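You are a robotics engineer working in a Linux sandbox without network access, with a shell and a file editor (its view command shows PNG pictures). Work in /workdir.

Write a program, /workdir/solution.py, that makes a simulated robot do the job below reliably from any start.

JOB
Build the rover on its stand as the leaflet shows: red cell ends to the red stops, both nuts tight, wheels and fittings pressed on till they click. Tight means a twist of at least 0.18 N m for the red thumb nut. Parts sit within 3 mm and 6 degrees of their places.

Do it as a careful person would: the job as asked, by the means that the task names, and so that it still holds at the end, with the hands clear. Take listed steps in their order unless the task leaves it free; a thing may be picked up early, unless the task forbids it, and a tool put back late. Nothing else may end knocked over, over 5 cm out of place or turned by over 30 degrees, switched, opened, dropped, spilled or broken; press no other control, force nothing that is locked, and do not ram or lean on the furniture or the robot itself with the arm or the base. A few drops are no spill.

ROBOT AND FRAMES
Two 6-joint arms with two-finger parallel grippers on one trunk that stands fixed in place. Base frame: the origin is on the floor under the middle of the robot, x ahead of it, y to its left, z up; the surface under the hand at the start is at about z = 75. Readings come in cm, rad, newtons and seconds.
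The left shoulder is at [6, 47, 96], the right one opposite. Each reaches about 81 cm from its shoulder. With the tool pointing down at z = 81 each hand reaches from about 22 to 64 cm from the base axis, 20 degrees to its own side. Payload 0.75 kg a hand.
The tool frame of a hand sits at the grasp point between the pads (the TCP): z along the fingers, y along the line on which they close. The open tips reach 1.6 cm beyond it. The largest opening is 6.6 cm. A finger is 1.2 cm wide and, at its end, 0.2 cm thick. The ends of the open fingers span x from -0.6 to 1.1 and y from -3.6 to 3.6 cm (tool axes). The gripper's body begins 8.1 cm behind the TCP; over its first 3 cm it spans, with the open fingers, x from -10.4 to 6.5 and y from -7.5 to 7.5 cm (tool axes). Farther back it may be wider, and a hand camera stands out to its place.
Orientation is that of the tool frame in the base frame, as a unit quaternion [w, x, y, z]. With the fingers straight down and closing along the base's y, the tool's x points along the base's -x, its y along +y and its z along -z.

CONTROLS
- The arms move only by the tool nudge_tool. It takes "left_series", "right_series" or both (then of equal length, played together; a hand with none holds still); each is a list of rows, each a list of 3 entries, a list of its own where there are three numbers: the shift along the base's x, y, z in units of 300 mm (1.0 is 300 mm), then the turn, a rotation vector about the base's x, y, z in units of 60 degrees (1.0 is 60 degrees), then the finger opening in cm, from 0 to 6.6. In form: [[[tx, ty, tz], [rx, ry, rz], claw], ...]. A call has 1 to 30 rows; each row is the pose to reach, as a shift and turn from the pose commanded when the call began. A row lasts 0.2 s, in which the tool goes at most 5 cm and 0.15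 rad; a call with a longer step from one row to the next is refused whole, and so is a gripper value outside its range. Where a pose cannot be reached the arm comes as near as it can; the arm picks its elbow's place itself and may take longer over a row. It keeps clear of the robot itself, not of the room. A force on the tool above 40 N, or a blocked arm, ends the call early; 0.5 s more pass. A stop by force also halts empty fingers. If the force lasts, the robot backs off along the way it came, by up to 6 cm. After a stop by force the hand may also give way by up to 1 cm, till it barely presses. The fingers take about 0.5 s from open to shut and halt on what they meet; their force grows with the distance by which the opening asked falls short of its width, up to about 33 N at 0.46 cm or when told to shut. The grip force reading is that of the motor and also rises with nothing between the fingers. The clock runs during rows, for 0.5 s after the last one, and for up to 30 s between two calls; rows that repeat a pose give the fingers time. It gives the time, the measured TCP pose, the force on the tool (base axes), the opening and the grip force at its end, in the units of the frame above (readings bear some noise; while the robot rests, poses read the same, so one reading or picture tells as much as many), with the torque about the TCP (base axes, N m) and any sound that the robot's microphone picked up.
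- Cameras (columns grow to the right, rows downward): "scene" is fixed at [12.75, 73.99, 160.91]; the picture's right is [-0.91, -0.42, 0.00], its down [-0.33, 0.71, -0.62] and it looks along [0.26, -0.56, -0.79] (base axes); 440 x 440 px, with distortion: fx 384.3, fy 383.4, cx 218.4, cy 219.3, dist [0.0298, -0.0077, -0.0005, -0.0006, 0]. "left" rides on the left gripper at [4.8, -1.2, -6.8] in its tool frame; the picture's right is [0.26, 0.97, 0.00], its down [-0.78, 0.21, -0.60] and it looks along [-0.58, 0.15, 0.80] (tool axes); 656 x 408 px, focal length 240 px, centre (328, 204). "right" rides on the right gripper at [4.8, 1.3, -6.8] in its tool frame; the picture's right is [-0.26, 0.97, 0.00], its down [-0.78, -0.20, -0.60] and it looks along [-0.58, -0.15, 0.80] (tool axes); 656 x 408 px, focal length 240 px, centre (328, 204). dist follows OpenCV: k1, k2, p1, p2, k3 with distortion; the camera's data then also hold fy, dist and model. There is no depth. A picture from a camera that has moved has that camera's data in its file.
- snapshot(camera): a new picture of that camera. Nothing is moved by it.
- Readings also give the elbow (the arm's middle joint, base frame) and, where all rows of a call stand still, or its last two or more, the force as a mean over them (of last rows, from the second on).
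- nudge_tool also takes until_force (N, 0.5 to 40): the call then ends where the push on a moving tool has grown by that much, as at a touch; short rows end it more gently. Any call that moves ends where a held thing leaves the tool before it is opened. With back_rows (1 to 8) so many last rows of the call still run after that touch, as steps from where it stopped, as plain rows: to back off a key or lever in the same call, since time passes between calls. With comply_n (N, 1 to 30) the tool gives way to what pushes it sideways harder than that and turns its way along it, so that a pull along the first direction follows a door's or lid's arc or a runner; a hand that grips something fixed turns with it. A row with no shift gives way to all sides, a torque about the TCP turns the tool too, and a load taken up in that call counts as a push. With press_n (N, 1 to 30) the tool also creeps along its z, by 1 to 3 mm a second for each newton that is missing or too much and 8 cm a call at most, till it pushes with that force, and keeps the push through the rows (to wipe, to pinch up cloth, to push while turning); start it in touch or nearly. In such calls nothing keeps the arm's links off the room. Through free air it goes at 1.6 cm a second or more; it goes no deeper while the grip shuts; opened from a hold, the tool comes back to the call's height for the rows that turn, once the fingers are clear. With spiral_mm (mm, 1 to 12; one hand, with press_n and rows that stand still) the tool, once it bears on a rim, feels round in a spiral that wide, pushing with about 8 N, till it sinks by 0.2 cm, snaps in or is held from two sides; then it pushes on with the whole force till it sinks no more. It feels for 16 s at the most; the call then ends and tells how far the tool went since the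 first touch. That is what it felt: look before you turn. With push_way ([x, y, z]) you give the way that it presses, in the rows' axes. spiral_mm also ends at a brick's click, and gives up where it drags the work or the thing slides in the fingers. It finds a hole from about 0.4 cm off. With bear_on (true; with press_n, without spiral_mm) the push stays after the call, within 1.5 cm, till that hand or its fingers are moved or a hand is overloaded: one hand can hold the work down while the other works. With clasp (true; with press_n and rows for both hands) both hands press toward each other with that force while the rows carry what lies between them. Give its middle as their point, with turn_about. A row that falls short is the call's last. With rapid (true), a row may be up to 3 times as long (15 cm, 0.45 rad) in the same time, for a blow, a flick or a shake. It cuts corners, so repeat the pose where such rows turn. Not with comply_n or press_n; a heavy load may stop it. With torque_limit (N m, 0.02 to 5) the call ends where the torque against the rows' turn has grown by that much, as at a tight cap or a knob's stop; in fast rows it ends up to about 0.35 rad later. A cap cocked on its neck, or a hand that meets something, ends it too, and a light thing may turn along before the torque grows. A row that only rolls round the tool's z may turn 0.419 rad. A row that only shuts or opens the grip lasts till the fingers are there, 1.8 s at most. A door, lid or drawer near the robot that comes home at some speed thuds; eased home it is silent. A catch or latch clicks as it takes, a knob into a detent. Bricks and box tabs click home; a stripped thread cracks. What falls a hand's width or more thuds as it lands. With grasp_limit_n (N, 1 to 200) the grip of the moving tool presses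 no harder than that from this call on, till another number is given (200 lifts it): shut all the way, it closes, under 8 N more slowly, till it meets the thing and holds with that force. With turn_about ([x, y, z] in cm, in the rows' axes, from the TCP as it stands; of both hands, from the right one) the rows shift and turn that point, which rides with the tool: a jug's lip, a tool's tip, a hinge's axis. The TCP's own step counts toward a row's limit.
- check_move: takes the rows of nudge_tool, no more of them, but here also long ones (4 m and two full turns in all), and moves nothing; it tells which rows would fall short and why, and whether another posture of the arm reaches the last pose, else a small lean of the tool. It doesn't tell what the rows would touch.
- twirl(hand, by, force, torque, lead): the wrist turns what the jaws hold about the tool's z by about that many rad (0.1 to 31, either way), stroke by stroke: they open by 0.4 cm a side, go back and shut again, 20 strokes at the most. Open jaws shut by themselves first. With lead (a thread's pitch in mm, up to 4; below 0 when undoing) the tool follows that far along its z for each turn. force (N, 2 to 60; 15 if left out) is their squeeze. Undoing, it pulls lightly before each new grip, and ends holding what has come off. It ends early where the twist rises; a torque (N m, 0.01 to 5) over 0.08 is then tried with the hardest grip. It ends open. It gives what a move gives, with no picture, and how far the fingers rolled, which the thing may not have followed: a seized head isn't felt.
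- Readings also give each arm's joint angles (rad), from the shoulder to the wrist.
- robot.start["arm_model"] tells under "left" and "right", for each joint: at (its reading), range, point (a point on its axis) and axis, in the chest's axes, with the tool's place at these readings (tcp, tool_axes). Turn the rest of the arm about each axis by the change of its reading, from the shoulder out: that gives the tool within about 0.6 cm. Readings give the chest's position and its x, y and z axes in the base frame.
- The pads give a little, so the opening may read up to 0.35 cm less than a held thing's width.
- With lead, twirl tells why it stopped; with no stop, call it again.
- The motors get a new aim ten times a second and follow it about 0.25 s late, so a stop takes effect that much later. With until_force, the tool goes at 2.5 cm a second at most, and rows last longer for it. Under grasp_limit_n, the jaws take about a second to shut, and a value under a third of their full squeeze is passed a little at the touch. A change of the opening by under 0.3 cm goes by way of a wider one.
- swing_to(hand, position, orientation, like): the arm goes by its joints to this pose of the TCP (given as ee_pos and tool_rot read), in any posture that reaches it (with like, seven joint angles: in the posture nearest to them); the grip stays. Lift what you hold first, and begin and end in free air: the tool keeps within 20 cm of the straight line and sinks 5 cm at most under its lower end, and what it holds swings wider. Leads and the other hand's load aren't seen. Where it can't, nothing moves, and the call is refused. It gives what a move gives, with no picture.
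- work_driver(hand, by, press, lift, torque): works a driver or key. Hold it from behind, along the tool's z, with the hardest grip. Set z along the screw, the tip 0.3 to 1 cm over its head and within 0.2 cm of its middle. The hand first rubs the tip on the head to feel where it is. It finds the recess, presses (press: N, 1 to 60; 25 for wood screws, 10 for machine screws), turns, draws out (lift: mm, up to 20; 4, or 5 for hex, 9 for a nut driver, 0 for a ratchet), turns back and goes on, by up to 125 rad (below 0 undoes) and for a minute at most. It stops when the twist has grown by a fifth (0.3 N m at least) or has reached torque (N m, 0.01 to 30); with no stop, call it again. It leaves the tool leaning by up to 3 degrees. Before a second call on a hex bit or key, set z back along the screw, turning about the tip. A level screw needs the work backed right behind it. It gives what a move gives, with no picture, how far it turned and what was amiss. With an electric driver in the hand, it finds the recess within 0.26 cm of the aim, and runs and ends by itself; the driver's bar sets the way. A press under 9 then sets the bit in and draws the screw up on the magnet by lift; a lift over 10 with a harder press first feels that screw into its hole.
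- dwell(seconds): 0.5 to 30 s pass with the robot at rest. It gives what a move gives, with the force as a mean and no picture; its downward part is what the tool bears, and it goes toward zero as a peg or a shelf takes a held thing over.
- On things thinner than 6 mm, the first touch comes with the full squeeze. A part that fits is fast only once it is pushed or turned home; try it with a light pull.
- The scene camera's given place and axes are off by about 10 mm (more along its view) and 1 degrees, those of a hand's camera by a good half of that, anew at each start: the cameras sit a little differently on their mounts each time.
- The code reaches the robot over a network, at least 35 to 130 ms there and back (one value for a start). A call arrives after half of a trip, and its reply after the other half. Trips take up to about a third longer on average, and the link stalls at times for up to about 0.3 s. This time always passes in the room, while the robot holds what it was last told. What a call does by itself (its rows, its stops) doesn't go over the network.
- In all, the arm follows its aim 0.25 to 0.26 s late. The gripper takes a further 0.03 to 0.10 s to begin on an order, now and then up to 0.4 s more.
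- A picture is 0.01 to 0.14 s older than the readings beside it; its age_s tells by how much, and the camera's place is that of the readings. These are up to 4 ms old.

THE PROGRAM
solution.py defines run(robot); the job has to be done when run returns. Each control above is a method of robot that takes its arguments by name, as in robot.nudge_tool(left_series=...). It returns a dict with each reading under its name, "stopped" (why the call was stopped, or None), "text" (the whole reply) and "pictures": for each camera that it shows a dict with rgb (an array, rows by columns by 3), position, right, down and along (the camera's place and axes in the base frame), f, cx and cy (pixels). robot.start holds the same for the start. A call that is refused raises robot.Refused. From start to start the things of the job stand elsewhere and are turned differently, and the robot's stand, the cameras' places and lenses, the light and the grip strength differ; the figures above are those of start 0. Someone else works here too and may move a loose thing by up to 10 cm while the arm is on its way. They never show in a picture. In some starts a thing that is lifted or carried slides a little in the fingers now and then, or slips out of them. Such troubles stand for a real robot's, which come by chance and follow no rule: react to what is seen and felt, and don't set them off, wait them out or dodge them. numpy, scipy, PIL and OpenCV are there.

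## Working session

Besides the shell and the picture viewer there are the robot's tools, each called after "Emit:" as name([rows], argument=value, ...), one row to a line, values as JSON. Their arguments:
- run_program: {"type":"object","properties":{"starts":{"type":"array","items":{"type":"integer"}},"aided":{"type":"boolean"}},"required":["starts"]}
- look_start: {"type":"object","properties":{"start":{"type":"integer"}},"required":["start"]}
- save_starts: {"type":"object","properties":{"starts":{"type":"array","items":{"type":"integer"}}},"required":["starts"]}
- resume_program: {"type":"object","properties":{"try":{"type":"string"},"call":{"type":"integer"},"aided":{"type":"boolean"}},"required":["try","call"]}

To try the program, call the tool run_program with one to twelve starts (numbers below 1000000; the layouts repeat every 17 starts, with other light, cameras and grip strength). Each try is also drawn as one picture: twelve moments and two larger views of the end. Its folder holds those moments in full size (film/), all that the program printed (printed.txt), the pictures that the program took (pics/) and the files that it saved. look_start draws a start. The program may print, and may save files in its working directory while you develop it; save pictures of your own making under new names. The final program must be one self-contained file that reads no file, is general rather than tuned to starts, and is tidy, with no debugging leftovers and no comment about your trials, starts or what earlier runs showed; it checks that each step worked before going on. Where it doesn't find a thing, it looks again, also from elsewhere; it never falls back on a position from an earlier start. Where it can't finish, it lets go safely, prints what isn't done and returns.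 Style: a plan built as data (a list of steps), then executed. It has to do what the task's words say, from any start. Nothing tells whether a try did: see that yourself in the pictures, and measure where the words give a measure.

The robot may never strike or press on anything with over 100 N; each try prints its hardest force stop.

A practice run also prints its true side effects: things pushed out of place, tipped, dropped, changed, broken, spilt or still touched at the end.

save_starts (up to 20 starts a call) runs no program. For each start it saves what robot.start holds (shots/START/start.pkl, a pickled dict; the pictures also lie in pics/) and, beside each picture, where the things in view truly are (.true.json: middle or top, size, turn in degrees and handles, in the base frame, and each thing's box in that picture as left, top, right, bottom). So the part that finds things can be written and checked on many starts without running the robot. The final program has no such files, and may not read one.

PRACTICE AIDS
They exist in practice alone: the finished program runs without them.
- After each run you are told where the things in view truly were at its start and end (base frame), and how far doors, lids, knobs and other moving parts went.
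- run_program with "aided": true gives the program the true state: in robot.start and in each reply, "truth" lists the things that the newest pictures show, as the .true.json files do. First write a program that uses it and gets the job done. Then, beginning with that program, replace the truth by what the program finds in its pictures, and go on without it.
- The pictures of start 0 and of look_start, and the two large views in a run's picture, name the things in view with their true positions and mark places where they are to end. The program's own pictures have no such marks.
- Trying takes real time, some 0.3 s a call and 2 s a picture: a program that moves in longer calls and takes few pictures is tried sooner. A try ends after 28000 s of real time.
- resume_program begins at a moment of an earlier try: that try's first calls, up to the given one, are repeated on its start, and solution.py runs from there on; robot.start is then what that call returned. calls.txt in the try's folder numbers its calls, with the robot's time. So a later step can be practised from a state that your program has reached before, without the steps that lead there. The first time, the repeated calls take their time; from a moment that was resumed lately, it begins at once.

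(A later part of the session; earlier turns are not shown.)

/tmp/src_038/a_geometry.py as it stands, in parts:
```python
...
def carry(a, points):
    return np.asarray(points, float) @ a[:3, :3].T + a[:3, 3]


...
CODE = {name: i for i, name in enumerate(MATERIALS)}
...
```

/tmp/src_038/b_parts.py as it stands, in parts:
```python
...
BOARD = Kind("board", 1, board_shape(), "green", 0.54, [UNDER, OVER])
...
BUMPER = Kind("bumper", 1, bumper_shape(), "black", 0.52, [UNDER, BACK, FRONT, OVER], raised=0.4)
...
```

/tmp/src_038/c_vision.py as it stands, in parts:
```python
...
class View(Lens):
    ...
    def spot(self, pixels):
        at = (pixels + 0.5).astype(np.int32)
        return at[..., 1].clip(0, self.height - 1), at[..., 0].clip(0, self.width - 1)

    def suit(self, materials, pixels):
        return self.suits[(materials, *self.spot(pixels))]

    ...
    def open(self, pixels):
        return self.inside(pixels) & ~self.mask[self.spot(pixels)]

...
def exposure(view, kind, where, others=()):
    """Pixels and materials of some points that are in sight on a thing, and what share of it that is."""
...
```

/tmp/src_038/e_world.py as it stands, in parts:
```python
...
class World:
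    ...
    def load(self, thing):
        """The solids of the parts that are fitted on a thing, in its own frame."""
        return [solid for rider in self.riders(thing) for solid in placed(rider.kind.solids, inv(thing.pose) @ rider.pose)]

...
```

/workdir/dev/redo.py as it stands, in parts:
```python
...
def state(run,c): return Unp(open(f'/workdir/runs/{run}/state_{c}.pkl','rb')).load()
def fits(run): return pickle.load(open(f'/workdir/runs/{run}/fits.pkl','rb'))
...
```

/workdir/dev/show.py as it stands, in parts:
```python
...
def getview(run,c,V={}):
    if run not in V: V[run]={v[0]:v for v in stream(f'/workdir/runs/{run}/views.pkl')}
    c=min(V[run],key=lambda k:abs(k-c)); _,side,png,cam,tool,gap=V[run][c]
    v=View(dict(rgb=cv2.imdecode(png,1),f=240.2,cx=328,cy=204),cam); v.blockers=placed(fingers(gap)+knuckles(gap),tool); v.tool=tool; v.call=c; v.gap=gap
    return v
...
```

View /workdir/v108.png

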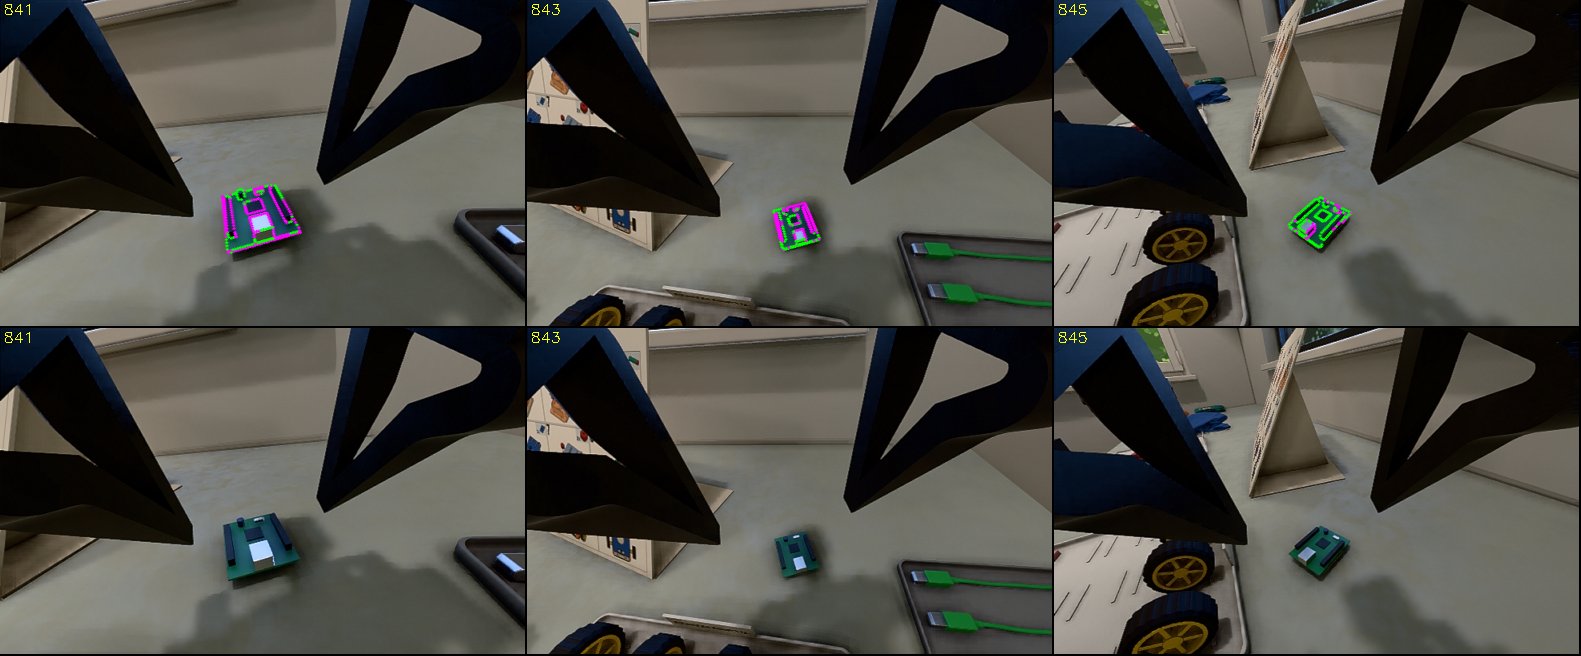

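```bash
cd /workdir; cat src/c_vision.py
```

```text
# ---------------------------------------------------------------- seeing

class Lens:
    """A pinhole camera at some pose."""

    def __init__(self, camera, f=240.0, middle=(328, 328), shape=(656, 656)):
        self.camera, self.f, self.middle = camera, f, np.array(middle) - 0.5
        self.height, self.width = shape
        self.blockers = []

    def project(self, points):
        camera = self.camera.astype(points.dtype)
        local = (points - camera[:3, 3]) @ camera[:3, :3]
        return local[..., :2] * (self.f / np.maximum(local[..., 2:], 0.3)) + self.middle.astype(points.dtype)

    def rays(self, pixels):
        flat = (np.asarray(pixels, float) - self.middle) / self.f
        return unit(np.concatenate([flat, np.ones_like(flat[..., :1])], -1)) @ self.camera[:3, :3].T

    def inside(self, pixels, margin=2):
        u, v = pixels[..., 0], pixels[..., 1]
        return (u >= margin) & (v >= margin) & (u < self.width - margin) & (v < self.height - margin)


class View(Lens):
    """One picture of a hand camera, with how well each pixel suits each material, and the things seen in it."""

    def __init__(self, picture, camera, gain=(1, 1, 1)):
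        super().__init__(camera, float(picture["f"]), (picture["cx"], picture["cy"]), picture["rgb"].shape[:2])
        self.rgb = picture["rgb"] * np.float32(gain)
        self.soft = cv2.GaussianBlur(self.rgb, (0, 0), 0.7)
        hue, saturation, value = cv2.split(cv2.cvtColor(self.soft, cv2.COLOR_RGB2HSV))
        saturation = saturation * value / (value + 12)
        suits = [ramp(saturation, 0.6 * least, 1.1 * least)
                 * ramp(np.abs((hue - middle + 180) % 360 - 180), 1.5 * spread, 0.7 * spread)
                 for middle, spread, least in HUES.values()]
        grey = ramp(saturation, 0.45, 0.25)
        suits += [ramp(value, 105, 50), ramp(value, 150, 100), grey * ramp(value, 26, 62),
                  *[(0.3 + 0.7 * ramp(saturation, 0.65, 0.45)) * (0.3 + 0.7 * ramp(value, 25, 55))] * 2, np.ones_like(value), np.ones_like(value)]
        self.suits, self.mask, self.seen = np.array(suits, np.float32), np.zeros(value.shape, bool), []

    def spot(self, pixels):
        at = (pixels + 0.5).astype(np.int32)
        return at[..., 1].clip(0, self.height - 1), at[..., 0].clip(0, self.width - 1)

    def suit(self, materials, pixels):
        return self.suits[(materials, *self.spot(pixels))]

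    def block(self, solids):
        """Notes the hand's own parts, which hide some of the picture."""
        self.blockers = solids
        coarse = np.stack(np.meshgrid(np.arange(2, self.width, 4), np.arange(2, self.height, 4)), -1)
        mask = cast(solids, self.camera[:3, 3], self.rays(coarse.reshape(-1, 2)))[1] >= 0
        mask = cv2.dilate(mask.reshape(coarse.shape[:2]).astype(np.uint8), np.ones((3, 3), np.uint8))
        self.mask = cv2.resize(mask, (self.width, self.height), interpolation=cv2.INTER_NEAREST) > 0

    def cover(self, solids):
        """A mask of the pixels that some solids take up."""
        mask = np.zeros(self.mask.shape, np.uint8)
        for solid in solids:
            if ((solid.corners - self.camera[:3, 3]) @ self.camera[:3, 2]).min() > 1:
                cv2.fillConvexPoly(mask, cv2.convexHull(np.int32(self.project(solid.corners).round())), 1)
        return mask > 0

    def open(self, pixels):
        return self.inside(pixels) & ~self.mask[self.spot(pixels)]

    def colours(self, pixels):
        pixels = pixels.astype(np.float32)
        return cv2.remap(self.rgb, pixels[..., 0], pixels[..., 1], cv2.INTER_LINEAR, borderMode=cv2.BORDER_REPLICATE)

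    def edges(self):
        """For a narrow and a wide tolerance and eight directions, how clear an edge runs near each pixel."""
        dx, dy = (cv2.Sobel(self.soft, -1, *order) / 8 for order in ((1, 0), (0, 1)))
        xx, yy, xy = (dx * dx).sum(2), (dy * dy).sum(2), (dx * dy).sum(2)
        along = np.arctan2(2 * xy, xx - yy) / 2 + PI / 2
        contrast = (xx + yy) / (3.5 + 0.05 * cv2.erode(self.soft.max(2), np.ones((3, 3)))) ** 2
        strength = contrast / (1 + contrast) * ramp((xx + yy) / cv2.dilate(xx + yy + 1, np.ones((3, 3))), 0.4, 0.8)
        narrow, wide, disc = [], [], cv2.getStructuringElement(cv2.MORPH_ELLIPSE, (5, 5))
        for k in range(8):
            fitting = (strength * ramp(np.abs(wrap(2 * along - k * PI / 4)), 1.15, 0.55)).astype(np.float32)
            narrow.append(cv2.blur(cv2.dilate(fitting, disc), (3, 3)))
            wide.append(cv2.blur(cv2.dilate(narrow[-1], disc), (5, 5)))
        maps = np.array([narrow, wide])
        return maps - 0.6 * maps.min(1, keepdims=True)


class Outline:
    """Points on those edges of some solids that a view should show, and what lies on their two sides."""

    def __init__(self, view, solids, others=(), spacing=4.0, most=500):
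        eye = view.camera[:3, 3]
        lines = [s.outlines(eye) for s in solids] + [h.outlines(eye, True) for s in solids for h in s.holes]
        owners = list(range(len(solids))) + [i for i, s in enumerate(solids) for _ in s.holes]
        owner = np.repeat(owners, [len(a) for a in lines])
        lines = np.concatenate(lines)
        ends = view.project(lines)
        lengths = np.minimum(np.linalg.norm(ends[:, 1] - ends[:, 0], axis=1), 500)
        total = np.cumsum(lengths)
        marks = np.arange(1, total[-1], max(np.clip(total[-1] / 120, 1.5, spacing), total[-1] / (3 * most)))
        line = np.searchsorted(total, marks)
        share = ((total[line] - marks) / lengths[line])[:, None]
        points = lines[line, 0] * share + lines[line, 1] * (1 - share)
        pixels = view.project(points)
        keep = view.inside(pixels, 3) & ((points - eye) @ view.camera[:3, 2] > 1)
        points, pixels, line = points[keep], pixels[keep], line[keep]
        tangent = unit(lines[line, 1] - lines[line, 0])
        along = unit(view.project(points + 0.01 * tangent) - pixels)
        normal = along[:, ::-1] * [1, -1]
        scene = list(solids) + list(others) + view.blockers
        rays = view.rays(np.concatenate([pixels - 1.2 * normal, pixels + 1.2 * normal, pixels]))
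        depth, index, facing = (a.reshape(3, len(points), *a.shape[1:]) for a in cast(scene, eye, rays))
        distance = np.linalg.norm(points - eye, axis=1)
        slack = 0.1 + 0.025 * distance
        material = np.array([CODE[s.material] for s in scene] + [OPEN])[index[:2]]
        for hole in (hole for solid in solids for hole in solid.holes):
            material[hole.distance(eye + rays[:2 * len(points)] * np.minimum(depth[:2], 999).reshape(-1, 1)).reshape(2, -1) < 0.001] = CODE[hole.material]
        front = depth[:2] < distance + slack
        shown = (depth[2] > distance - 0.05) & (depth[:2] > distance - slack).all(0)
        shown &= (front & (index[:2] >= 0) & (index[:2] < len(solids))).any(0)
        unlike = material[0] != material[1]
        crease = ((facing[0] * facing[1]).sum(1) < 0.8) | (front[0] != front[1])
        dark = np.isin(material, (CODE["black"], CODE["slate"])).all(0)
        keep = shown & (unlike | crease) & ~dark & (material != CODE["faint"]).all(0)
        if len(scene) > len(solids):
            fringe = view.rays(np.concatenate([pixels - 3.5 * normal, pixels + 3.5 * normal]))
            keep &= (cast(scene[len(solids):], eye, fringe)[0].reshape(2, -1) > distance - 2 * slack).all(0)
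        self.view, self.count = view, int(keep.sum())
        self.points, self.pixels, self.normal = points[keep], pixels[keep], normal[keep]
        self.tangent, self.share, self.line, self.owner = tangent[keep], share, line[keep], owner[line[keep]]
        self.material = material[:, keep]
        self.weight = np.where(unlike[keep], 1.0, 0.4)
        self.blur = np.hypot(1, 0.04 * view.f / distance[keep, None])

    def slopes(self, origin):
        """How many pixels each point moves across its edge for a small step of the body about origin."""
        axes, eye = self.view.camera[:3, :3], self.view.camera[:3, 3]
        local = (self.points - eye) @ axes
        across = (self.normal * local[:, :2]).sum(1) / local[:, 2]
        gradient = (np.c_[self.normal, -across] * (self.view.f / local[:, 2:])) @ axes.T
        return np.c_[gradient, np.cross(self.points - origin, gradient)]

    def evidence(self, reach):
        """Strength (0 to 1) and exact offset of the picture's edges at each whole pixel across the outline."""
        offsets = np.arange(-reach - 2, reach + 3)
        spots = self.pixels[:, None] + offsets[:, None] * self.normal[:, None]
        along = (self.normal[:, ::-1] * [1, -1])[:, None]
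        rows = [self.view.colours(spots + k * along) for k in (-1.2, 0, 1.2)]
        colours = sum(rows) / 3
        change = np.linalg.norm(colours[:, 2:] - colours[:, :-2], axis=2) / 2
        sideways = np.linalg.norm(rows[2] - rows[0], axis=2)[:, 2:-2] / 2.4
        before, here, after = change[:, :-2], change[:, 1:-1], change[:, 2:]
        peak = (here >= before) & (here > after)
        exact = offsets[2:-2] + peak * 0.5 * (before - after) / np.minimum(before - 2 * here + after, -1e-3)
        sides = colours[:, :-4].max(2), colours[:, 4:].max(2)
        light = np.minimum(*sides)
        contrast = (here / (3.5 + 0.05 * light)) ** 2
        strength = peak * contrast / (1 + contrast) * ramp(sideways / (here + 1e-3), 0.9, 0.4)
        first, second = (self.view.suit(material[:, None], spots) for material in self.material)
        polarity = first[:, :-4] - first[:, 4:] + second[:, 4:] - second[:, :-4]
        polarity += np.diff(np.int32(self.material == CODE["black"]), axis=0).T * (sides[0] - sides[1]) / (light + 30)
        needed = (DISTINCT[self.material].max(0) * (self.material[0] != self.material[1]))[:, None]
        strength *= (0.2 + 0.8 * first[:, :-4]) * (0.2 + 0.8 * second[:, 4:]) * (1 - needed * ramp(polarity, 0.35, 0))
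        return strength * self.view.inside(spots[:, 2:-2], 1), exact


class Fit:
    """A pose found in pictures: score is the share of the outline that was seen where it should be."""

    def __init__(self, where, score=0.0, count=0, information=None):
        self.pose, self.score, self.count = where, score, count
        self.information = np.zeros((6, 6)) if information is None else information


def spread(place, angle):
    """A covariance of a step from its standard deviations in cm and degrees."""
    return np.diag(np.r_[np.ones(3) * place, np.ones(3) * angle * DEG] ** 2)


def match(strength, exact, predicted, width):
    """Soft choice of an edge for each outline point: its weight and its offset."""
    chance = strength * np.exp(-0.5 * ((exact - predicted[:, None]) / width) ** 2)
    total = chance.sum(1)
    return total / (total + 0.12), (chance * exact).sum(1) / (total + 1e-9), chance.max(1)


def agreement(matched, weight, normal):
    """The share of an outline that is matched, with extra weight on the direction in which it is least so."""
    angles = np.arange(6) * PI / 6
    facing = weight[:, None] * (normal @ np.array([np.cos(angles), np.sin(angles)])) ** 6
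    mean = matched @ weight / weight.sum()
    return 0.65 * mean + 0.35 * ((matched @ facing + mean) / (facing.sum(0) + 2)).min()


def fit(views, solids, guess, covariance, others=(), rounds=3, tries=1500, riders=()):
    """Fits a body's edges to the pictures, from a guess of known covariance; others and riders may hide them."""
    random = np.random.default_rng(0)
    prior, where, result = np.linalg.inv(covariance), guess, Fit(guess)
    root = np.linalg.cholesky(covariance)
    for number in range(rounds):
        body = placed(solids, where)
        outlines = [o for o in (Outline(view, body, [*others, *placed(riders, where)]) for view in views) if o.count > 3]
        if sum(o.count for o in outlines) < 12:
            return Fit(guess)
        slopes = np.concatenate([o.slopes(where[:3, 3]) for o in outlines])
        weight, normal, blur = (np.concatenate(a) for a in zip(*((o.weight, o.normal, o.blur) for o in outlines)))
        doubt = np.sqrt(((slopes @ root) ** 2).sum(1).mean())
        reach = int(np.clip(2.5 * doubt * 0.45 ** number, 4, 26))
        strength, exact = (np.concatenate(a) for a in zip(*(o.evidence(reach) for o in outlines)))
        so_far = step_between(guess, where)
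        trust = min(1.0, 60 / weight.sum())
        starts, widths = [np.zeros(6)], (2.0, 1.4, 1.0, 0.8, 0.7, 0.7)
        if reach > 4 and tries:
            draws = random.normal(size=(tries, 6)) * random.choice([0.5, 1, 1.3], (tries, 1)) @ root.T * 0.45 ** number
            width = max(1.5, reach / 8)
            table = cv2.GaussianBlur(np.pad(strength, ((0, 0), (8, 8))), (17, 1), width) * width * 2.5
            table = np.minimum(table, 1) * weight[:, None]
            some = random.permutation(len(weight))[:150]
            column = np.rint(draws @ slopes[some].T).astype(int).clip(-reach - 8, reach + 8) + reach + 8
            starts += list(draws[np.argsort(-table[some, column].sum(1))[:6 if number == 0 else 2]])
            widths = (1.5 * width, 1.5 * width, width) + widths
        best = None
        for step in starts:
            for width in widths:
                sure, offset, _ = match(strength, exact, slopes @ step, np.maximum(width, 0.7 * blur))
                weighted = slopes * (sure * weight * trust / (0.5 * width) ** 2)[:, None]
                information = weighted.T @ slopes
                step = np.linalg.solve(information + prior, weighted.T @ offset - prior @ so_far)
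            score = agreement(match(strength, exact, slopes @ step, blur)[2], weight, normal)
            merit = score - 0.004 * (step + so_far) @ prior @ (step + so_far)
            if best is None or merit > best[0]:
                best = merit, score, step, information
        where = moved(where, best[2])
        result = Fit(where, best[1], len(weight), best[3])
        if number and np.abs(slopes @ best[2]).max() < 0.7:
            break
    return result


def exposure(view, kind, where, others=()):
    """Pixels and materials of some points that are in sight on a thing, and what share of it that is."""
    some = kind.sample
    points, materials = carry(where, kind.points[some]), kind.materials[some]
    eye = view.camera[:3, 3]
    facing = ((kind.normals[some] @ where[:3, :3].T) * unit(eye - points)).sum(1) > 0.2
    points, materials = points[facing], materials[facing]
    pixels, rays, distance = view.project(points), unit(points - eye), np.linalg.norm(points - eye, axis=1)
    outer = (cast(placed(kind.solids, where), eye, rays)[0] > distance - 0.05) & (materials != CODE["faint"])
    seen = outer & view.inside(pixels) & (rays @ view.camera[:3, 2] > 0.3)
    seen &= cast(list(others) + view.blockers, eye, rays)[0] > distance - 0.05
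    return pixels[seen], materials[seen], seen.sum() / max(outer.sum(), 1)


def filling(view, kind, where, others=()):
    """How well the picture's colours suit a thing at some pose, and what share of it is in sight."""
    pixels, materials, share = exposure(view, kind, where, others)
    suits = view.suit(materials, pixels)
    shares = [(suits[materials == m].mean(), np.sqrt((materials == m).sum())) for m in np.unique(materials)]
    fill = np.exp(sum(np.log(0.1 + 0.9 * a) * b for a, b in shares) / sum(b for _, b in shares)) if shares else 0.5
    return fill, share


@functools.cache
def template(kind, rest, bearing, slant):
    """Forty edge points, their directions, and forty coloured points of a resting thing seen from some side."""
    body, lying = placed(kind.solids, kind.rests[rest]), kind.rests[rest]
    camera = pose(carry(lying, kind.middle)) @ rot_z(bearing * PI / 12) @ rot_y((slant + 0.5) * PI / 12) @ shift(z=30) @ DOWN
    random, eye = np.random.default_rng(0), camera[:3, 3]
    outline = Outline(Lens(camera), body, spacing=1.5)
    weight = outline.weight * np.where((outline.material == OPEN).any(0), 2, 1)
    edge = random.permutation(np.searchsorted(np.cumsum(weight), (np.arange(40) + 0.5) / 40 * weight.sum()))
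    some = random.permutation(len(kind.points))[:900]
    points, materials = carry(lying, kind.points[some]), kind.materials[some]
    facing = -(unit(points - eye) * (kind.normals[some] @ lying[:3, :3].T)).sum(1)
    seen = (cast(body, eye, unit(points - eye))[0] > np.linalg.norm(points - eye, axis=1) - 0.03) & (facing > 0.25)
    weight = seen * facing / np.sqrt(np.bincount(materials, seen)[materials] + 1)
    spot = random.choice(len(points), 40, p=weight / weight.sum())
    return np.float32([outline.points[edge], outline.tangent[edge], points[spot]]), materials[spot]


def scan(view, kind, rest, rise, wanted, taken, most):
    """Poses at which a picture suggests a thing lying in a given way and height; wanted places only, and not on taken pixels."""
    lying, eye = kind.rests[rest], view.camera[:3, 3]
    middle, pitch = carry(lying, kind.middle), np.clip(kind.size / 9, 0.35, 0.9)
    cells = np.stack(np.meshgrid(np.arange(*AREA[0], pitch), np.arange(*AREA[1], pitch),
                                 TABLE + kind.raised + rise + middle[2]), -1).reshape(-1, 3)
    cells = cells[view.inside(view.project(cells)) & (np.linalg.norm(cells - eye, axis=1) < 50)
                  & ((cells - eye) @ view.camera[:3, 2] > 3)]
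    on_top = template(kind, rest, 0, 0)[1]
    nearby = cv2.dilate(view.suits[kind.key if kind.key in on_top else on_top[0]] * ~view.mask, np.ones((15, 15)))
    busy = cv2.blur(view.edges[0].max(0) * ~view.mask, (41, 41))
    spots = view.spot(view.project(cells))
    cells = cells[(nearby[spots] > 0.5) & (busy[spots] > (0.08 if kind.size < 5 else 0)) & ~taken[spots] & wanted(cells)]
    if not len(cells):
        return []
    yaws = np.zeros(1) if kind.round and abs(lying[2, 2]) > 0.99 else np.arange(0, 2 * PI, PI / (18 if kind.size > 4.5 else 12))
    cell, yaw = (a.ravel() for a in np.meshgrid(np.arange(len(cells)), yaws))
    back = eye - cells
    slant = np.minimum(np.arccos(unit(back)[:, 2]) // (PI / 12), 5).astype(int)[cell]
    bearing = np.rint((np.arctan2(back[:, 1], back[:, 0])[cell] - yaw) / (PI / 12)).astype(int) % 24
    sides, side = np.unique(slant * 24 + bearing, return_inverse=True)
    shapes, materials = (np.array(a) for a in zip(*(template(kind, rest, k % 24, k // 24) for k in sides.tolist())))
    shapes = shapes - np.float32([middle, 0 * middle, middle])[:, None]

    def rate(some, count):
        own = shapes[side[some], :, :count]
        c, s = np.float32([np.cos(yaw[some]), np.sin(yaw[some])])[..., None, None]
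        own = np.stack([c * own[..., 0] - s * own[..., 1], s * own[..., 0] + c * own[..., 1], own[..., 2]], -1)
        centres = np.float32(cells[cell[some], None])
        pixels, colour = view.project(centres + own[:, 0]), view.project(centres + own[:, 2])
        run = view.project(centres + own[:, 0] + 0.1 * own[:, 1]) - pixels
        way = np.rint(np.arctan2(run[..., 1], run[..., 0]) / (PI / 8)).astype(int) % 8
        edges = np.where(view.open(pixels), view.edges[(int(kind.size > 5), way, *view.spot(pixels))], 0.4)
        suits = np.where(taken[view.spot(colour)], 0.3, view.suit(materials[side[some], :count], colour))
        return edges.mean(1) * np.where(view.open(colour), suits, 0.6).mean(1)

    for count, kept in ((10, 6000), (40, 1500)):
        score = np.concatenate([rate(slice(k, k + 20000), count) for k in range(0, len(cell), 20000)])
        best = np.argsort(-score)[:kept]
        cell, yaw, side, score = cell[best], yaw[best], side[best], score[best]
    found = []
    while len(found) < most and score.max() > 0.25:
        i = score.argmax()
        found.append(pose(cells[cell[i]]) @ rot_z(yaw[i]) @ pose(-middle) @ lying)
        score[(np.linalg.norm(cells[cell] - cells[cell[i]], axis=1) < 0.5 * kind.size)
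              & (np.abs(wrap(2 * (yaw - yaw[i]))) < 1.2)] = 0
    return found
```

```bash
cd /workdir; grep -n "bumper" runs/038_start103/log.txt | head -5 | cut -c1-900; timeout 60 python dev/show.py 038_start103 314 316 320 2. 4. 6. 8. 10. 12.; cp v.png v103.png
```

```text
2:[28 74s] things deck 3.1 [53.7 56.1 77.9]; board 4.3 [39.1 30.4 76.2]; nut 2.9 [53.  43.2 76. ]; chassis 1.7 [53.  69.9 77.6]; stand 2.3 [55.3 25.8 76.8]; wheel 5.0 [60.4 10.8 78.4]; nut 2.9 [48.5 37.4 75.9]; motor 3.3 [48.1  0.  76.6]; motor 3.6 [48.   9.3 76.7]; wheel 7.5 [60.4 -9.5 78.2]; wheel 5.0 [60.4  4.  78.3]; wheel 6.1 [60.4 -2.8 78.3]; cell 6.5 [53.4 -9.  76. ]; motor 3.8 [53.4  0.1 76.6]; motor 2.1 [53.3  9.3 76.7]; lidar 2.5 [ 31.7 -10.9  76.8]; sensor 4.0 [40.1 19.9 75.9]; cell 3.0 [48. -9. 76.]; antenna 3.1 [ 40.1 -11.1  79.6]; bumper 1.5 [ 64.9 -23.   77. ]
4:[28 74s]   rehearse bumper g6.0 h0.0; sensor g5.6 h0.1
6:[28 74s]   rehearse bumper g6.9 h0.0
8:[28 74s]   rehearse bumper g6.9 h0.0
320:[312 430s]   rehearse bumper g6.9 h0.0
```

View /workdir/v103.png

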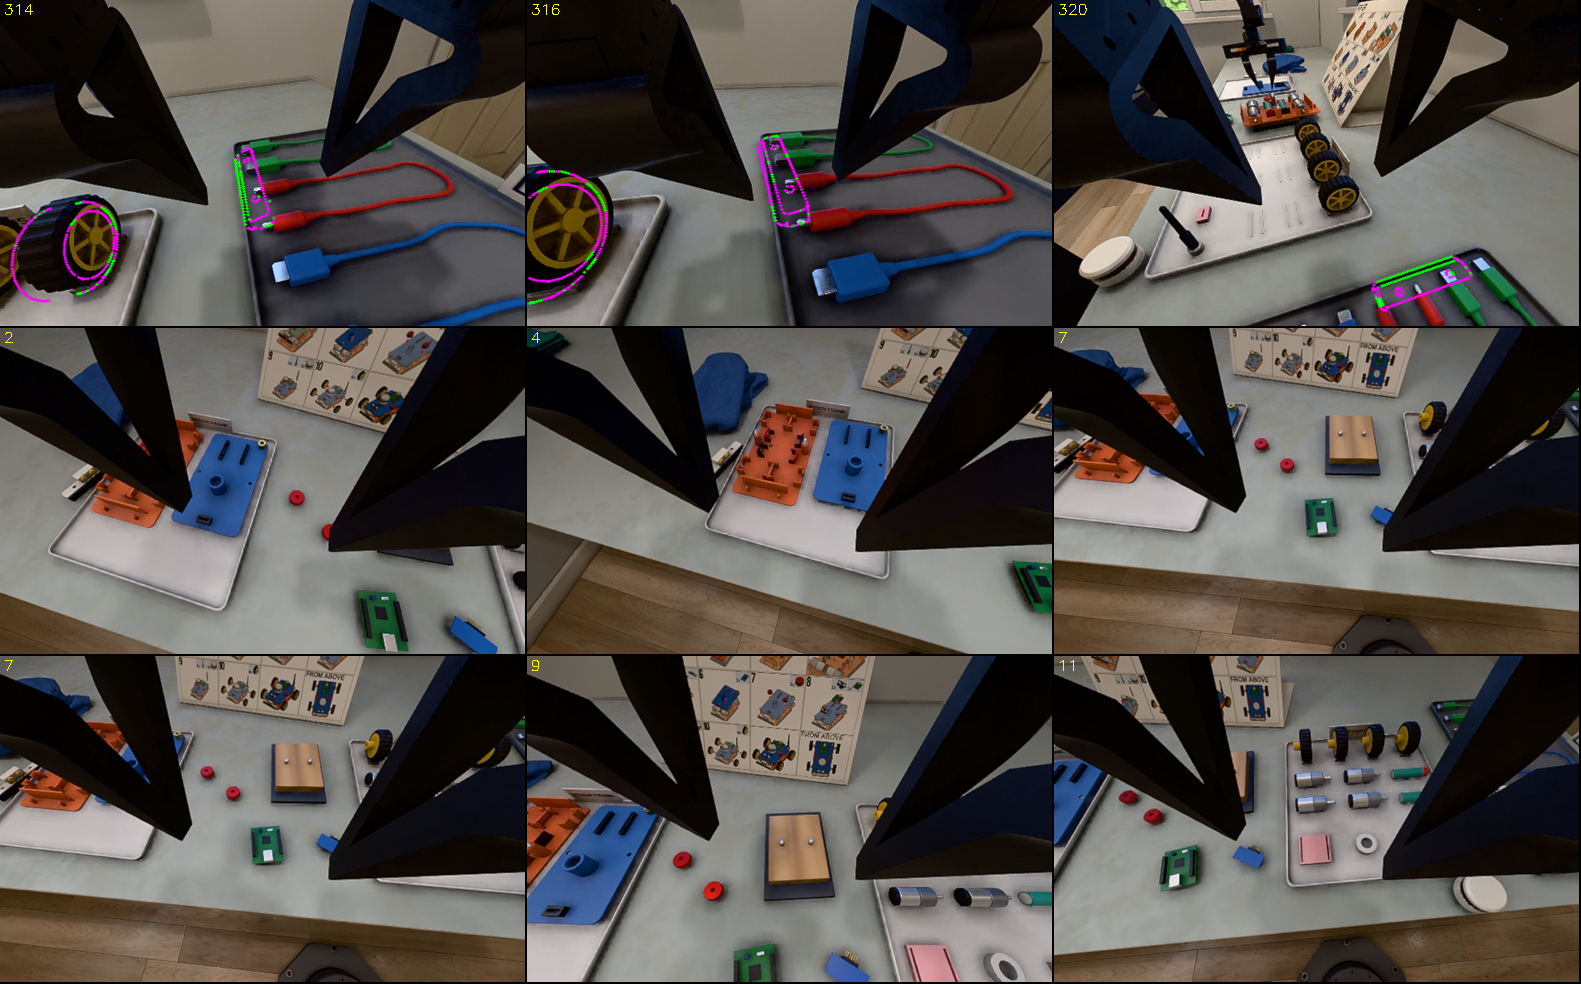

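```bash
cd /workdir; grep -n "HUES\|DISTINCT\|^AREA\|^CODE\|^GREY" -A2 src/a_geometry.py | head -40; cat src/e_zchart.py; cat dev/redo.py; cat > /tmp/q1.py <<'E'
import sys; sys.argv=['x']; __name__='m'
exec(open('/workdir/dev/redo.py').read())
for c,(u,v) in ((841,(320,265)),(841,(352,280)),(843,(330,300)),(843,(352,280)),(845,(330,300))):
    V=getview('038_start108',c); hsv=cv2.cvtColor(V.soft,cv2.COLOR_RGB2HSV)
    F=[f for f in pickle.load(open('/workdir/runs/038_start108/fits.pkl','rb')) if f[0]==c and f[1]=='board'][0]
    px,m,sh=exposure(V,BOARD,V.camera@F[3]); g=px[m==CODE['green']]
    print(c,np.percentile(hsv[V.spot(g)],[20,50,80],axis=0).T.round(2).tolist(), V.suit(np.full(len(g),CODE['green']),g).mean())
b=state('038_start103',28)
for q,k,w in sorted(b.world.hints,key=lambda h:-h[0]):
    if k is BUMPER: print('%.2f'%q,carry(w,k.middle).round(1),w[2,:3].round(2))
E
timeout 100 python /tmp/q1.py
```

```text
18:AREA = (20, 80), (-50, 92)
19-
20-
--
120:HUES = {"orange": (18, 11, 0.5), "red": (1, 11, 0.35), "blue": (214, 18, 0.35), "teal": (172, 14, 0.35),
121-        "green": (149, 27, 0.28), "yellow": (44, 11, 0.4), "wood": (33, 10, 0.3)}
122:GREY = np.array([139.0, 138.0, 130.0])
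123:MATERIALS = list(HUES) + ["black", "slate", "white", "metal", "steel", "faint", "open"]
124:CODE = {name: i for i, name in enumerate(MATERIALS)}
125-OPEN = CODE["open"]
126-# How surely a material differs from whatever lies behind it.
127:DISTINCT = np.array([0.8] * len(HUES) + [0.7, 0.3] + [0.0] * 5)
128-
129-


class Chart:
    """The table from above, in cells of 1 cm: where it is bare, and where the leaflet's easel stands."""

    CELLS = np.stack(np.meshgrid(np.arange(*AREA[0]), np.arange(*AREA[1]), TABLE, indexing="ij"), -1)[:, :, 0]

    def __init__(self):
        self.bare, self.paper = np.zeros(self.CELLS.shape[:2], bool), np.zeros(self.CELLS.shape[:2])
        self.easel = np.zeros((0, 3))

    def cell(self, points):
        at = np.rint(points[..., :2] - self.CELLS[0, 0, :2]).astype(int).clip(0, np.array(self.bare.shape) - 1)
        return at[..., 0], at[..., 1]

    def add(self, view):
        pixels, offsets = view.project(self.CELLS), self.CELLS - view.camera[:3, 3]
        spots, distance = view.spot(pixels), np.linalg.norm(offsets, axis=2)
        seen = view.open(pixels) & (offsets @ view.camera[:3, 2] > 3)
        colours = view.soft[spots]
        pale = (colours.min(2) > 0.75 * colours.max(2)) & (colours.max(2) > 70)
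        calm = cv2.blur(view.edges[0].max(0), (5, 5))[spots] < 0.12
        self.bare |= seen & pale & calm & (distance < 42)
        warmth = (colours[..., 0] - colours[..., 1]) / (colours.max(2) + 20)
        self.paper += seen * (ramp(warmth, 0.01, 0.04) * (2 - calm) - pale * calm) * ramp(distance, 70, 30)

    def find_easel(self):
        """Puts points on the sheet whose foot has paper behind it and none before or beside it."""
        paper, best = np.tanh(self.paper), (-np.inf, None)
        along, across = (a.ravel() for a in np.meshgrid(np.arange(-23.5, 24), np.arange(-3.5, 5)))
        inside = np.where((np.abs(along) < 20.5) & (across > 0), 1, -1)
        feet = self.CELLS[(self.CELLS[..., 0] > 58) & (np.abs(self.CELLS[..., 1] - 20) < 25)]
        for yaw in np.arange(-28, 29, 2) * DEG:
            scores = paper[self.cell(feet[:, None] + carry(rot_z(yaw), np.c_[across, along, 0 * along]))] @ inside
            best = max(best, (scores.max(), pose(feet[scores.argmax()]) @ rot_z(yaw)), key=lambda entry: entry[0])
        self.easel = carry(best[1], [(0.25 * z - 1, y, z) for z in range(32) for y in range(-22, 23)])

    def room(self):
        """For each cell, how far it is to the nearest one that isn't bare."""
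        return cv2.distanceTransform(np.pad(self.bare, 1).astype(np.uint8), cv2.DIST_L2, 5)[1:-1, 1:-1]

    def grazing(self, tool, gap):
        """The cost of the hand's body hanging low over rims, holders and other clutter."""
        corners = carry(tool, hand_shape(round(gap, 1))[1][16:])
        return 3 * (ramp(corners[:, 2] - TABLE, 2.6, 1.2) * (self.room()[self.cell(corners)] < 1.5)).max()
# helpers: load a saved state, redo fits on recorded pictures
exec(open('/workdir/dev/show.py').read().split("if __name__")[0])
class Unp(pickle.Unpickler):
    def persistent_load(s,p): return {'kind':lambda:KINDS[p[1]],'grip':lambda:GRIPS[KINDS[p[1][0]]][p[1][1]],'robot':lambda:None,'none':lambda:None,'class':lambda:globals()[p[1]]}[p[0]]()
def state(run,c): return Unp(open(f'/workdir/runs/{run}/state_{c}.pkl','rb')).load()
def fits(run): return pickle.load(open(f'/workdir/runs/{run}/fits.pkl','rb'))
def fitted(run,c,name): v=getview(run,c); return [v.camera@f[3] for f in fits(run) if f[0]==v.call and f[1]==name][-1]
def put(b,run,c,side):
    arm=b.arms[side]; v=getview(run,c); q=arm.linkage.joints(v.tool)-arm.tool.offsets
    arm.tool.take(q,arm.linkage.tool(q)[:3,3]); arm.gap=v.gap; arm.aim(v); v.block(v.blockers); return arm,v
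841 [[177.38, 188.94, 198.97], [0.55, 0.71, 0.76], [72.53, 86.9, 98.7]] 0.19431166
841 [[177.38, 188.94, 198.97], [0.55, 0.71, 0.76], [72.53, 86.9, 98.7]] 0.19431166
843 [[170.5, 184.12, 192.56], [0.42, 0.73, 0.79], [55.46, 68.21, 76.39]] 0.28790894
843 [[170.5, 184.12, 192.56], [0.42, 0.73, 0.79], [55.46, 68.21, 76.39]] 0.28790894
845 [[154.64, 167.76, 177.56], [0.57, 0.75, 0.84], [57.73, 74.47, 84.24]] 0.7006341
0.58 [ 56.  -11.3  74.9] [-1.   -0.04  0.04]
0.57 [ 65.  -31.7  78.4] [ 0.25 -0.09 -0.96]
0.57 [ 65.6 -20.5  74.9] [-0.29 -0.01 -0.96]
0.56 [69.1 62.4 74. ] [-0.01  0.03  1.  ]
0.55 [74.  35.1 76.8] [-1.    0.06 -0.03]
0.50 [ 52.5 -46.6  74.9] [0.09 0.13 0.99]
0.49 [65.8 59.5 76.3] [-0.02  0.02  1.  ]
0.49 [ 66.  -31.7  77.3] [-0.99 -0.15  0.01]
0.49 [73.9 43.5 79.1] [-0.99 -0.13 -0.02]
0.49 [73.  43.5 78.5] [0.01 0.02 1.  ]
0.47 [ 70. -27.  76.] [-0.04 -0.02 -1.  ]
0.47 [72.9 18.1 74.7] [-0.02 -0.05  1.  ]
0.46 [56.8 14.  78.7] [ 0.16 -0.12  0.98]
0.44 [70.7 33.7 78.9] [-0.01  0.05  1.  ]
0.44 [72.7 37.6 77.9] [-0.05 -0.06  1.  ]
0.43 [ 67.1 -31.2  80.5] [ 0.32 -0.   -0.95]
0.43 [72.2 37.6 78.4] [-0.03 -0.11  0.99]
0.43 [72.5 29.1 77.9] [-1.    0.01  0.01]
0.43 [79.5 31.2 71.7] [-0.18 -0.05  0.98]
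0.42 [ 66.1 -26.6  76. ] [ 0.11 -0.    0.99]
0.42 [ 66.1 -26.5  76.8] [ 0.03 -0.06  1.  ]
0.42 [ 54.7 -44.6  77. ] [0.08 0.02 1.  ]
0.41 [ 65.7 -27.3  77.6] [-1.   -0.01 -0.05]
0.41 [ 68.9 -26.4  77.3] [0.09 0.   1.  ]
0.40 [ 70.1 -31.4  76. ] [-1.   -0.07  0.05]
0.40 [73.1 33.6 77.5] [ 0.03 -0.12  0.99]
```

```bash
cd /workdir; cat dev/nuts.py; timeout 60 python dev/nuts.py 038_start111 038_start107 037_start93 037_start95 038_start101 038_start102 038_start105 038_start116 | cut -c1-420
```

```text
import sys,glob,re,numpy as np
for f in sorted(sum((glob.glob(f'/workdir/runs/{r}_*/log.txt') for r in sys.argv[1:]),[])):
    L=open(f).read(); 
    for m in re.finditer(r'STATE tighten the (\w+) nut(.*?)STATE',L,re.S):
        pre=L[:m.start()]; g=re.findall(r'route nut .*? (left|right) grip (\d+) lean (\d+)',pre)[-1]
        R=[(int(a),float(t),np.hypot(*map(float,v.split()[:2]))) for a,t,v in re.findall(r'roll (-\d+) twist (\S+) \[(.*?)\]',m.group(2))]
        tw=[t for a,t,_ in R]; k=next((i for i,t in enumerate(tw) if t-np.median(tw[:12])>0.09),len(tw))
        print(f.split('/')[-2][4:],m.group(1)[0],'lean',g[2],'free %.2f'%np.median(tw[:12]),'turned %d'%sum(-a for a,_,_ in R[:k]),'|',' '.join('%s%.0f/%.0f'%('*'*(a<-10),100*t,10*d) for a,t,d in R[k:k+16]),'T'*m.group(2).count('TROUBLE'))
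```

```bash
cd /workdir; grep -n "STATE tighten\|TROUBLE" runs/038_start111/log.txt | cut -c1-200; awk -F'[][ ]' '$2>=555 && $2<=625' runs/038_start111/log.txt | cut -c1-150 | head -110
```

```text
304:[387 562s] TROUBLE fit the rear cell the left arm stopped: stopped in row 8 (left hand): the held thing left the tool; the commanded pose is now the measured one go < travel < approach < bring < m
305:[388 563s] TROUBLE regroup the cell slipped out check_grip < regroup
475:[523 753s] STATE tighten the left nut rss 240 MB
584:[631 963s] TROUBLE tighten the left nut the left arm stopped: stopped in row 2 (left hand): the held thing left the tool; the commanded pose is now the measured one roll < screw
650:[696 1043s] STATE tighten the right nut rss 240 MB
745:[812 1261s] TROUBLE tighten the right nut the left arm stopped: stopped in row 2 (left hand): the held thing left the tool; the commanded pose is now the measured one roll < screw
761:[834 1292s] TROUBLE tighten the right nut the left arm stopped: stopped in row 2 (left hand): the held thing left the tool; the commanded pose is now the measured one roll < screw
782:[860 1327s] TROUBLE tighten the right nut the left arm stopped: stopped in row 6 (left hand): the held thing left the tool; the commanded pose is now the measured one roll < screw
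800:[881 1358s] TROUBLE tighten the right nut the nut isn't seen on its stud screw
820:[903 1388s] TROUBLE tighten the right nut the left arm stopped: stopped in row 4 (left hand): the held thing left the tool; the commanded pose is now the measured one roll < screw
833:[920 1414s] TROUBLE tighten the right nut the left arm stopped: stopped in row 6 (left hand): the held thing left the tool; the commanded pose is now the measured one roll < screw
[555 822s]   roll -46 twist 0.09 [-0.01  0.04 -0.01]
[556 825s]   roll -46 twist 0.07 [ 0.01  0.05 -0.02]
[557 827s]   roll -46 twist 0.09 [ 0.03  0.05 -0.03]
[558 829s]   roll -46 twist 0.04 [ 0.05  0.04 -0.01]
[559 830s]   roll -15 twist 0.04 [ 0.05  0.02 -0.02]
[560 832s]   jaws left (3.75,) gap 3.79
[561 832s]   see deck True q0.90 sh0.44 n599 d [-0.01 -0.04 -0.03] [-0.1  0.1 -0. ]
[561 832s]   see nut True q0.57 sh1.00 n163 d [ 0.   -0.02 -0.02] [-0.1  0.2 -0.1]
[564 843s]   roll 336 twist -0.05 [-0.02  0.08  0.07]
[564 843s]   settled [ 0.02 -0.08 -0.08] [ 0.1  0.4 -0.1] F [ 4.2 -1.8 -1.1]
[565 844s]   jaws left (0,) gap 2.47
[566 846s]   roll -46 twist 0.08 [-0.03  0.08  0.05]
[567 849s]   roll -46 twist 0.09 [0.03 0.04 0.02]
[568 851s]   roll -46 twist 0.05 [ 0.06 -0.03  0.02]
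[569 853s]   roll -46 twist 0.08 [ 0.06 -0.07  0.03]
[570 855s]   roll -46 twist 0.06 [ 0.01 -0.08  0.01]
[571 857s]   roll -46 twist 0.05 [-0.05 -0.04  0.01]
[572 860s]   roll -46 twist 0.03 [-0.07  0.02 -0.01]
[573 861s]   roll -15 twist 0.04 [-0.07  0.05  0.02]
[574 862s]   jaws left (3.75,) gap 3.78
[575 862s]   see deck True q0.91 sh0.42 n582 d [-0.02 -0.02 -0.04] [-0.1  0.1 -0. ]
[575 862s]   see nut True q0.60 sh1.00 n164 d [ 0.   -0.02 -0.01] [-0.2  0.2 -0.1]
[578 874s]   roll 336 twist -0.01 [-0.03  0.05 -0.04]
[578 874s]   settled [ 0.03 -0.05  0.04] [ 0.  -0.3  0.3] F [ 3.7 -1.4 -1. ]
[579 875s]   jaws left (0,) gap 2.5
[580 877s]   roll -46 twist 0.01 [-0.01  0.01 -0.06]
[581 879s]   roll -46 twist 0.07 [ 0.    0.01 -0.07]
[582 881s]   roll -46 twist 0.03 [-0.   -0.03 -0.08]
[583 883s]   roll -46 twist 0.04 [ 0.02 -0.04 -0.07]
[584 886s]   roll -46 twist 0.04 [-0.   -0.02 -0.08]
[585 888s]   roll -46 twist 0.05 [-0.02  0.   -0.1 ]
[586 890s]   roll -46 twist 0.07 [-0.02  0.01 -0.09]
[587 891s]   roll -15 twist 0.04 [-0.02  0.02 -0.1 ]
[588 892s]   jaws left (3.75,) gap 3.81
[589 892s]   see deck True q0.96 sh0.43 n592 d [-0.01 -0.04 -0.03] [-0.1  0.  -0. ]
[589 892s]   see nut True q0.57 sh1.00 n163 d [ 0.   -0.01 -0.01] [-0.2  0.2 -0.1]
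[592 904s]   roll 336 twist -0.01 [-0.02  0.04  0.04]
[592 904s]   settled [ 0.02 -0.04 -0.04] [0.3 0.3 0.1] F [ 3.6 -2.1 -1.2]
[593 905s]   jaws left (0,) gap 2.46
[594 907s]   roll -46 twist 0.06 [-0.    0.01  0.02]
[595 909s]   roll -46 twist 0.08 [ 0.01 -0.   -0.  ]
[596 912s]   roll -46 twist 0.07 [-0.   -0.01 -0.  ]
[597 914s]   roll -46 twist 0.08 [ 0.03 -0.02  0.  ]
[598 916s]   roll -46 twist 0.05 [-0.01 -0.01 -0.02]
[599 918s]   roll -46 twist 0.02 [-0.02 -0.01 -0.03]
[600 920s]   roll -46 twist 0.05 [-0.03  0.   -0.06]
[601 922s]   roll -15 twist 0.03 [-0.03  0.   -0.04]
[602 923s]   jaws left (3.75,) gap 3.75
[603 923s]   see deck True q0.97 sh0.42 n581 d [-0.01 -0.03 -0.03] [-0.1  0.  -0. ]
[603 923s]   see nut True q0.57 sh1.00 n161 d [-0.   -0.01 -0.  ] [-0.2  0.2  0. ]
[606 934s]   roll 336 twist -0.03 [-0.05 -0.01 -0.01]
[606 934s]   settled [0.04 0.01 0.01] [-0.2 -0.2 -0.5] F [ 3.9 -1.9 -0.7]
[607 935s]   jaws left (0,) gap 2.48
[608 937s]   roll -46 twist 0.10 [-0.04 -0.01 -0.02]
[609 939s]   roll -46 twist 0.08 [-0.03 -0.01 -0.04]
[610 942s]   roll -46 twist 0.16 [-0.01 -0.02 -0.08]
[611 943s]   roll -6 twist 0.13 [ 0.   -0.03 -0.09]
[612 944s]   roll -6 twist 0.19 [-0.02 -0.02 -0.09]
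[613 945s]   roll -6 twist 0.15 [-0.03 -0.02 -0.08]
[614 946s]   roll -6 twist 0.12 [-0.06  0.   -0.07]
[615 946s]   roll -6 twist 0.17 [-0.01  0.01 -0.08]
[616 948s]   roll -6 twist 0.21 [ 0.    0.03 -0.06]
[617 948s]   roll -6 twist 0.20 [ 0.02  0.04 -0.06]
[618 950s]   roll -6 twist 0.20 [-0.01  0.1  -0.08]
[619 950s]   roll -6 twist 0.13 [-0.04  0.15 -0.07]
[620 952s]   roll -6 twist 0.23 [ 0.03  0.1  -0.07]
[621 952s]   roll -6 twist 0.28 [ 0.03  0.14 -0.08]
[622 953s]   roll -6 twist 0.14 [ 0.    0.25 -0.09]
[623 954s]   roll -6 twist 0.17 [ 0.    0.39 -0.1 ]
[624 955s]   roll -6 twist 0.24 [ 0.01  0.53 -0.09]
[625 956s]   roll -6 twist 0.29 [ 0.06  0.59 -0.11]
```

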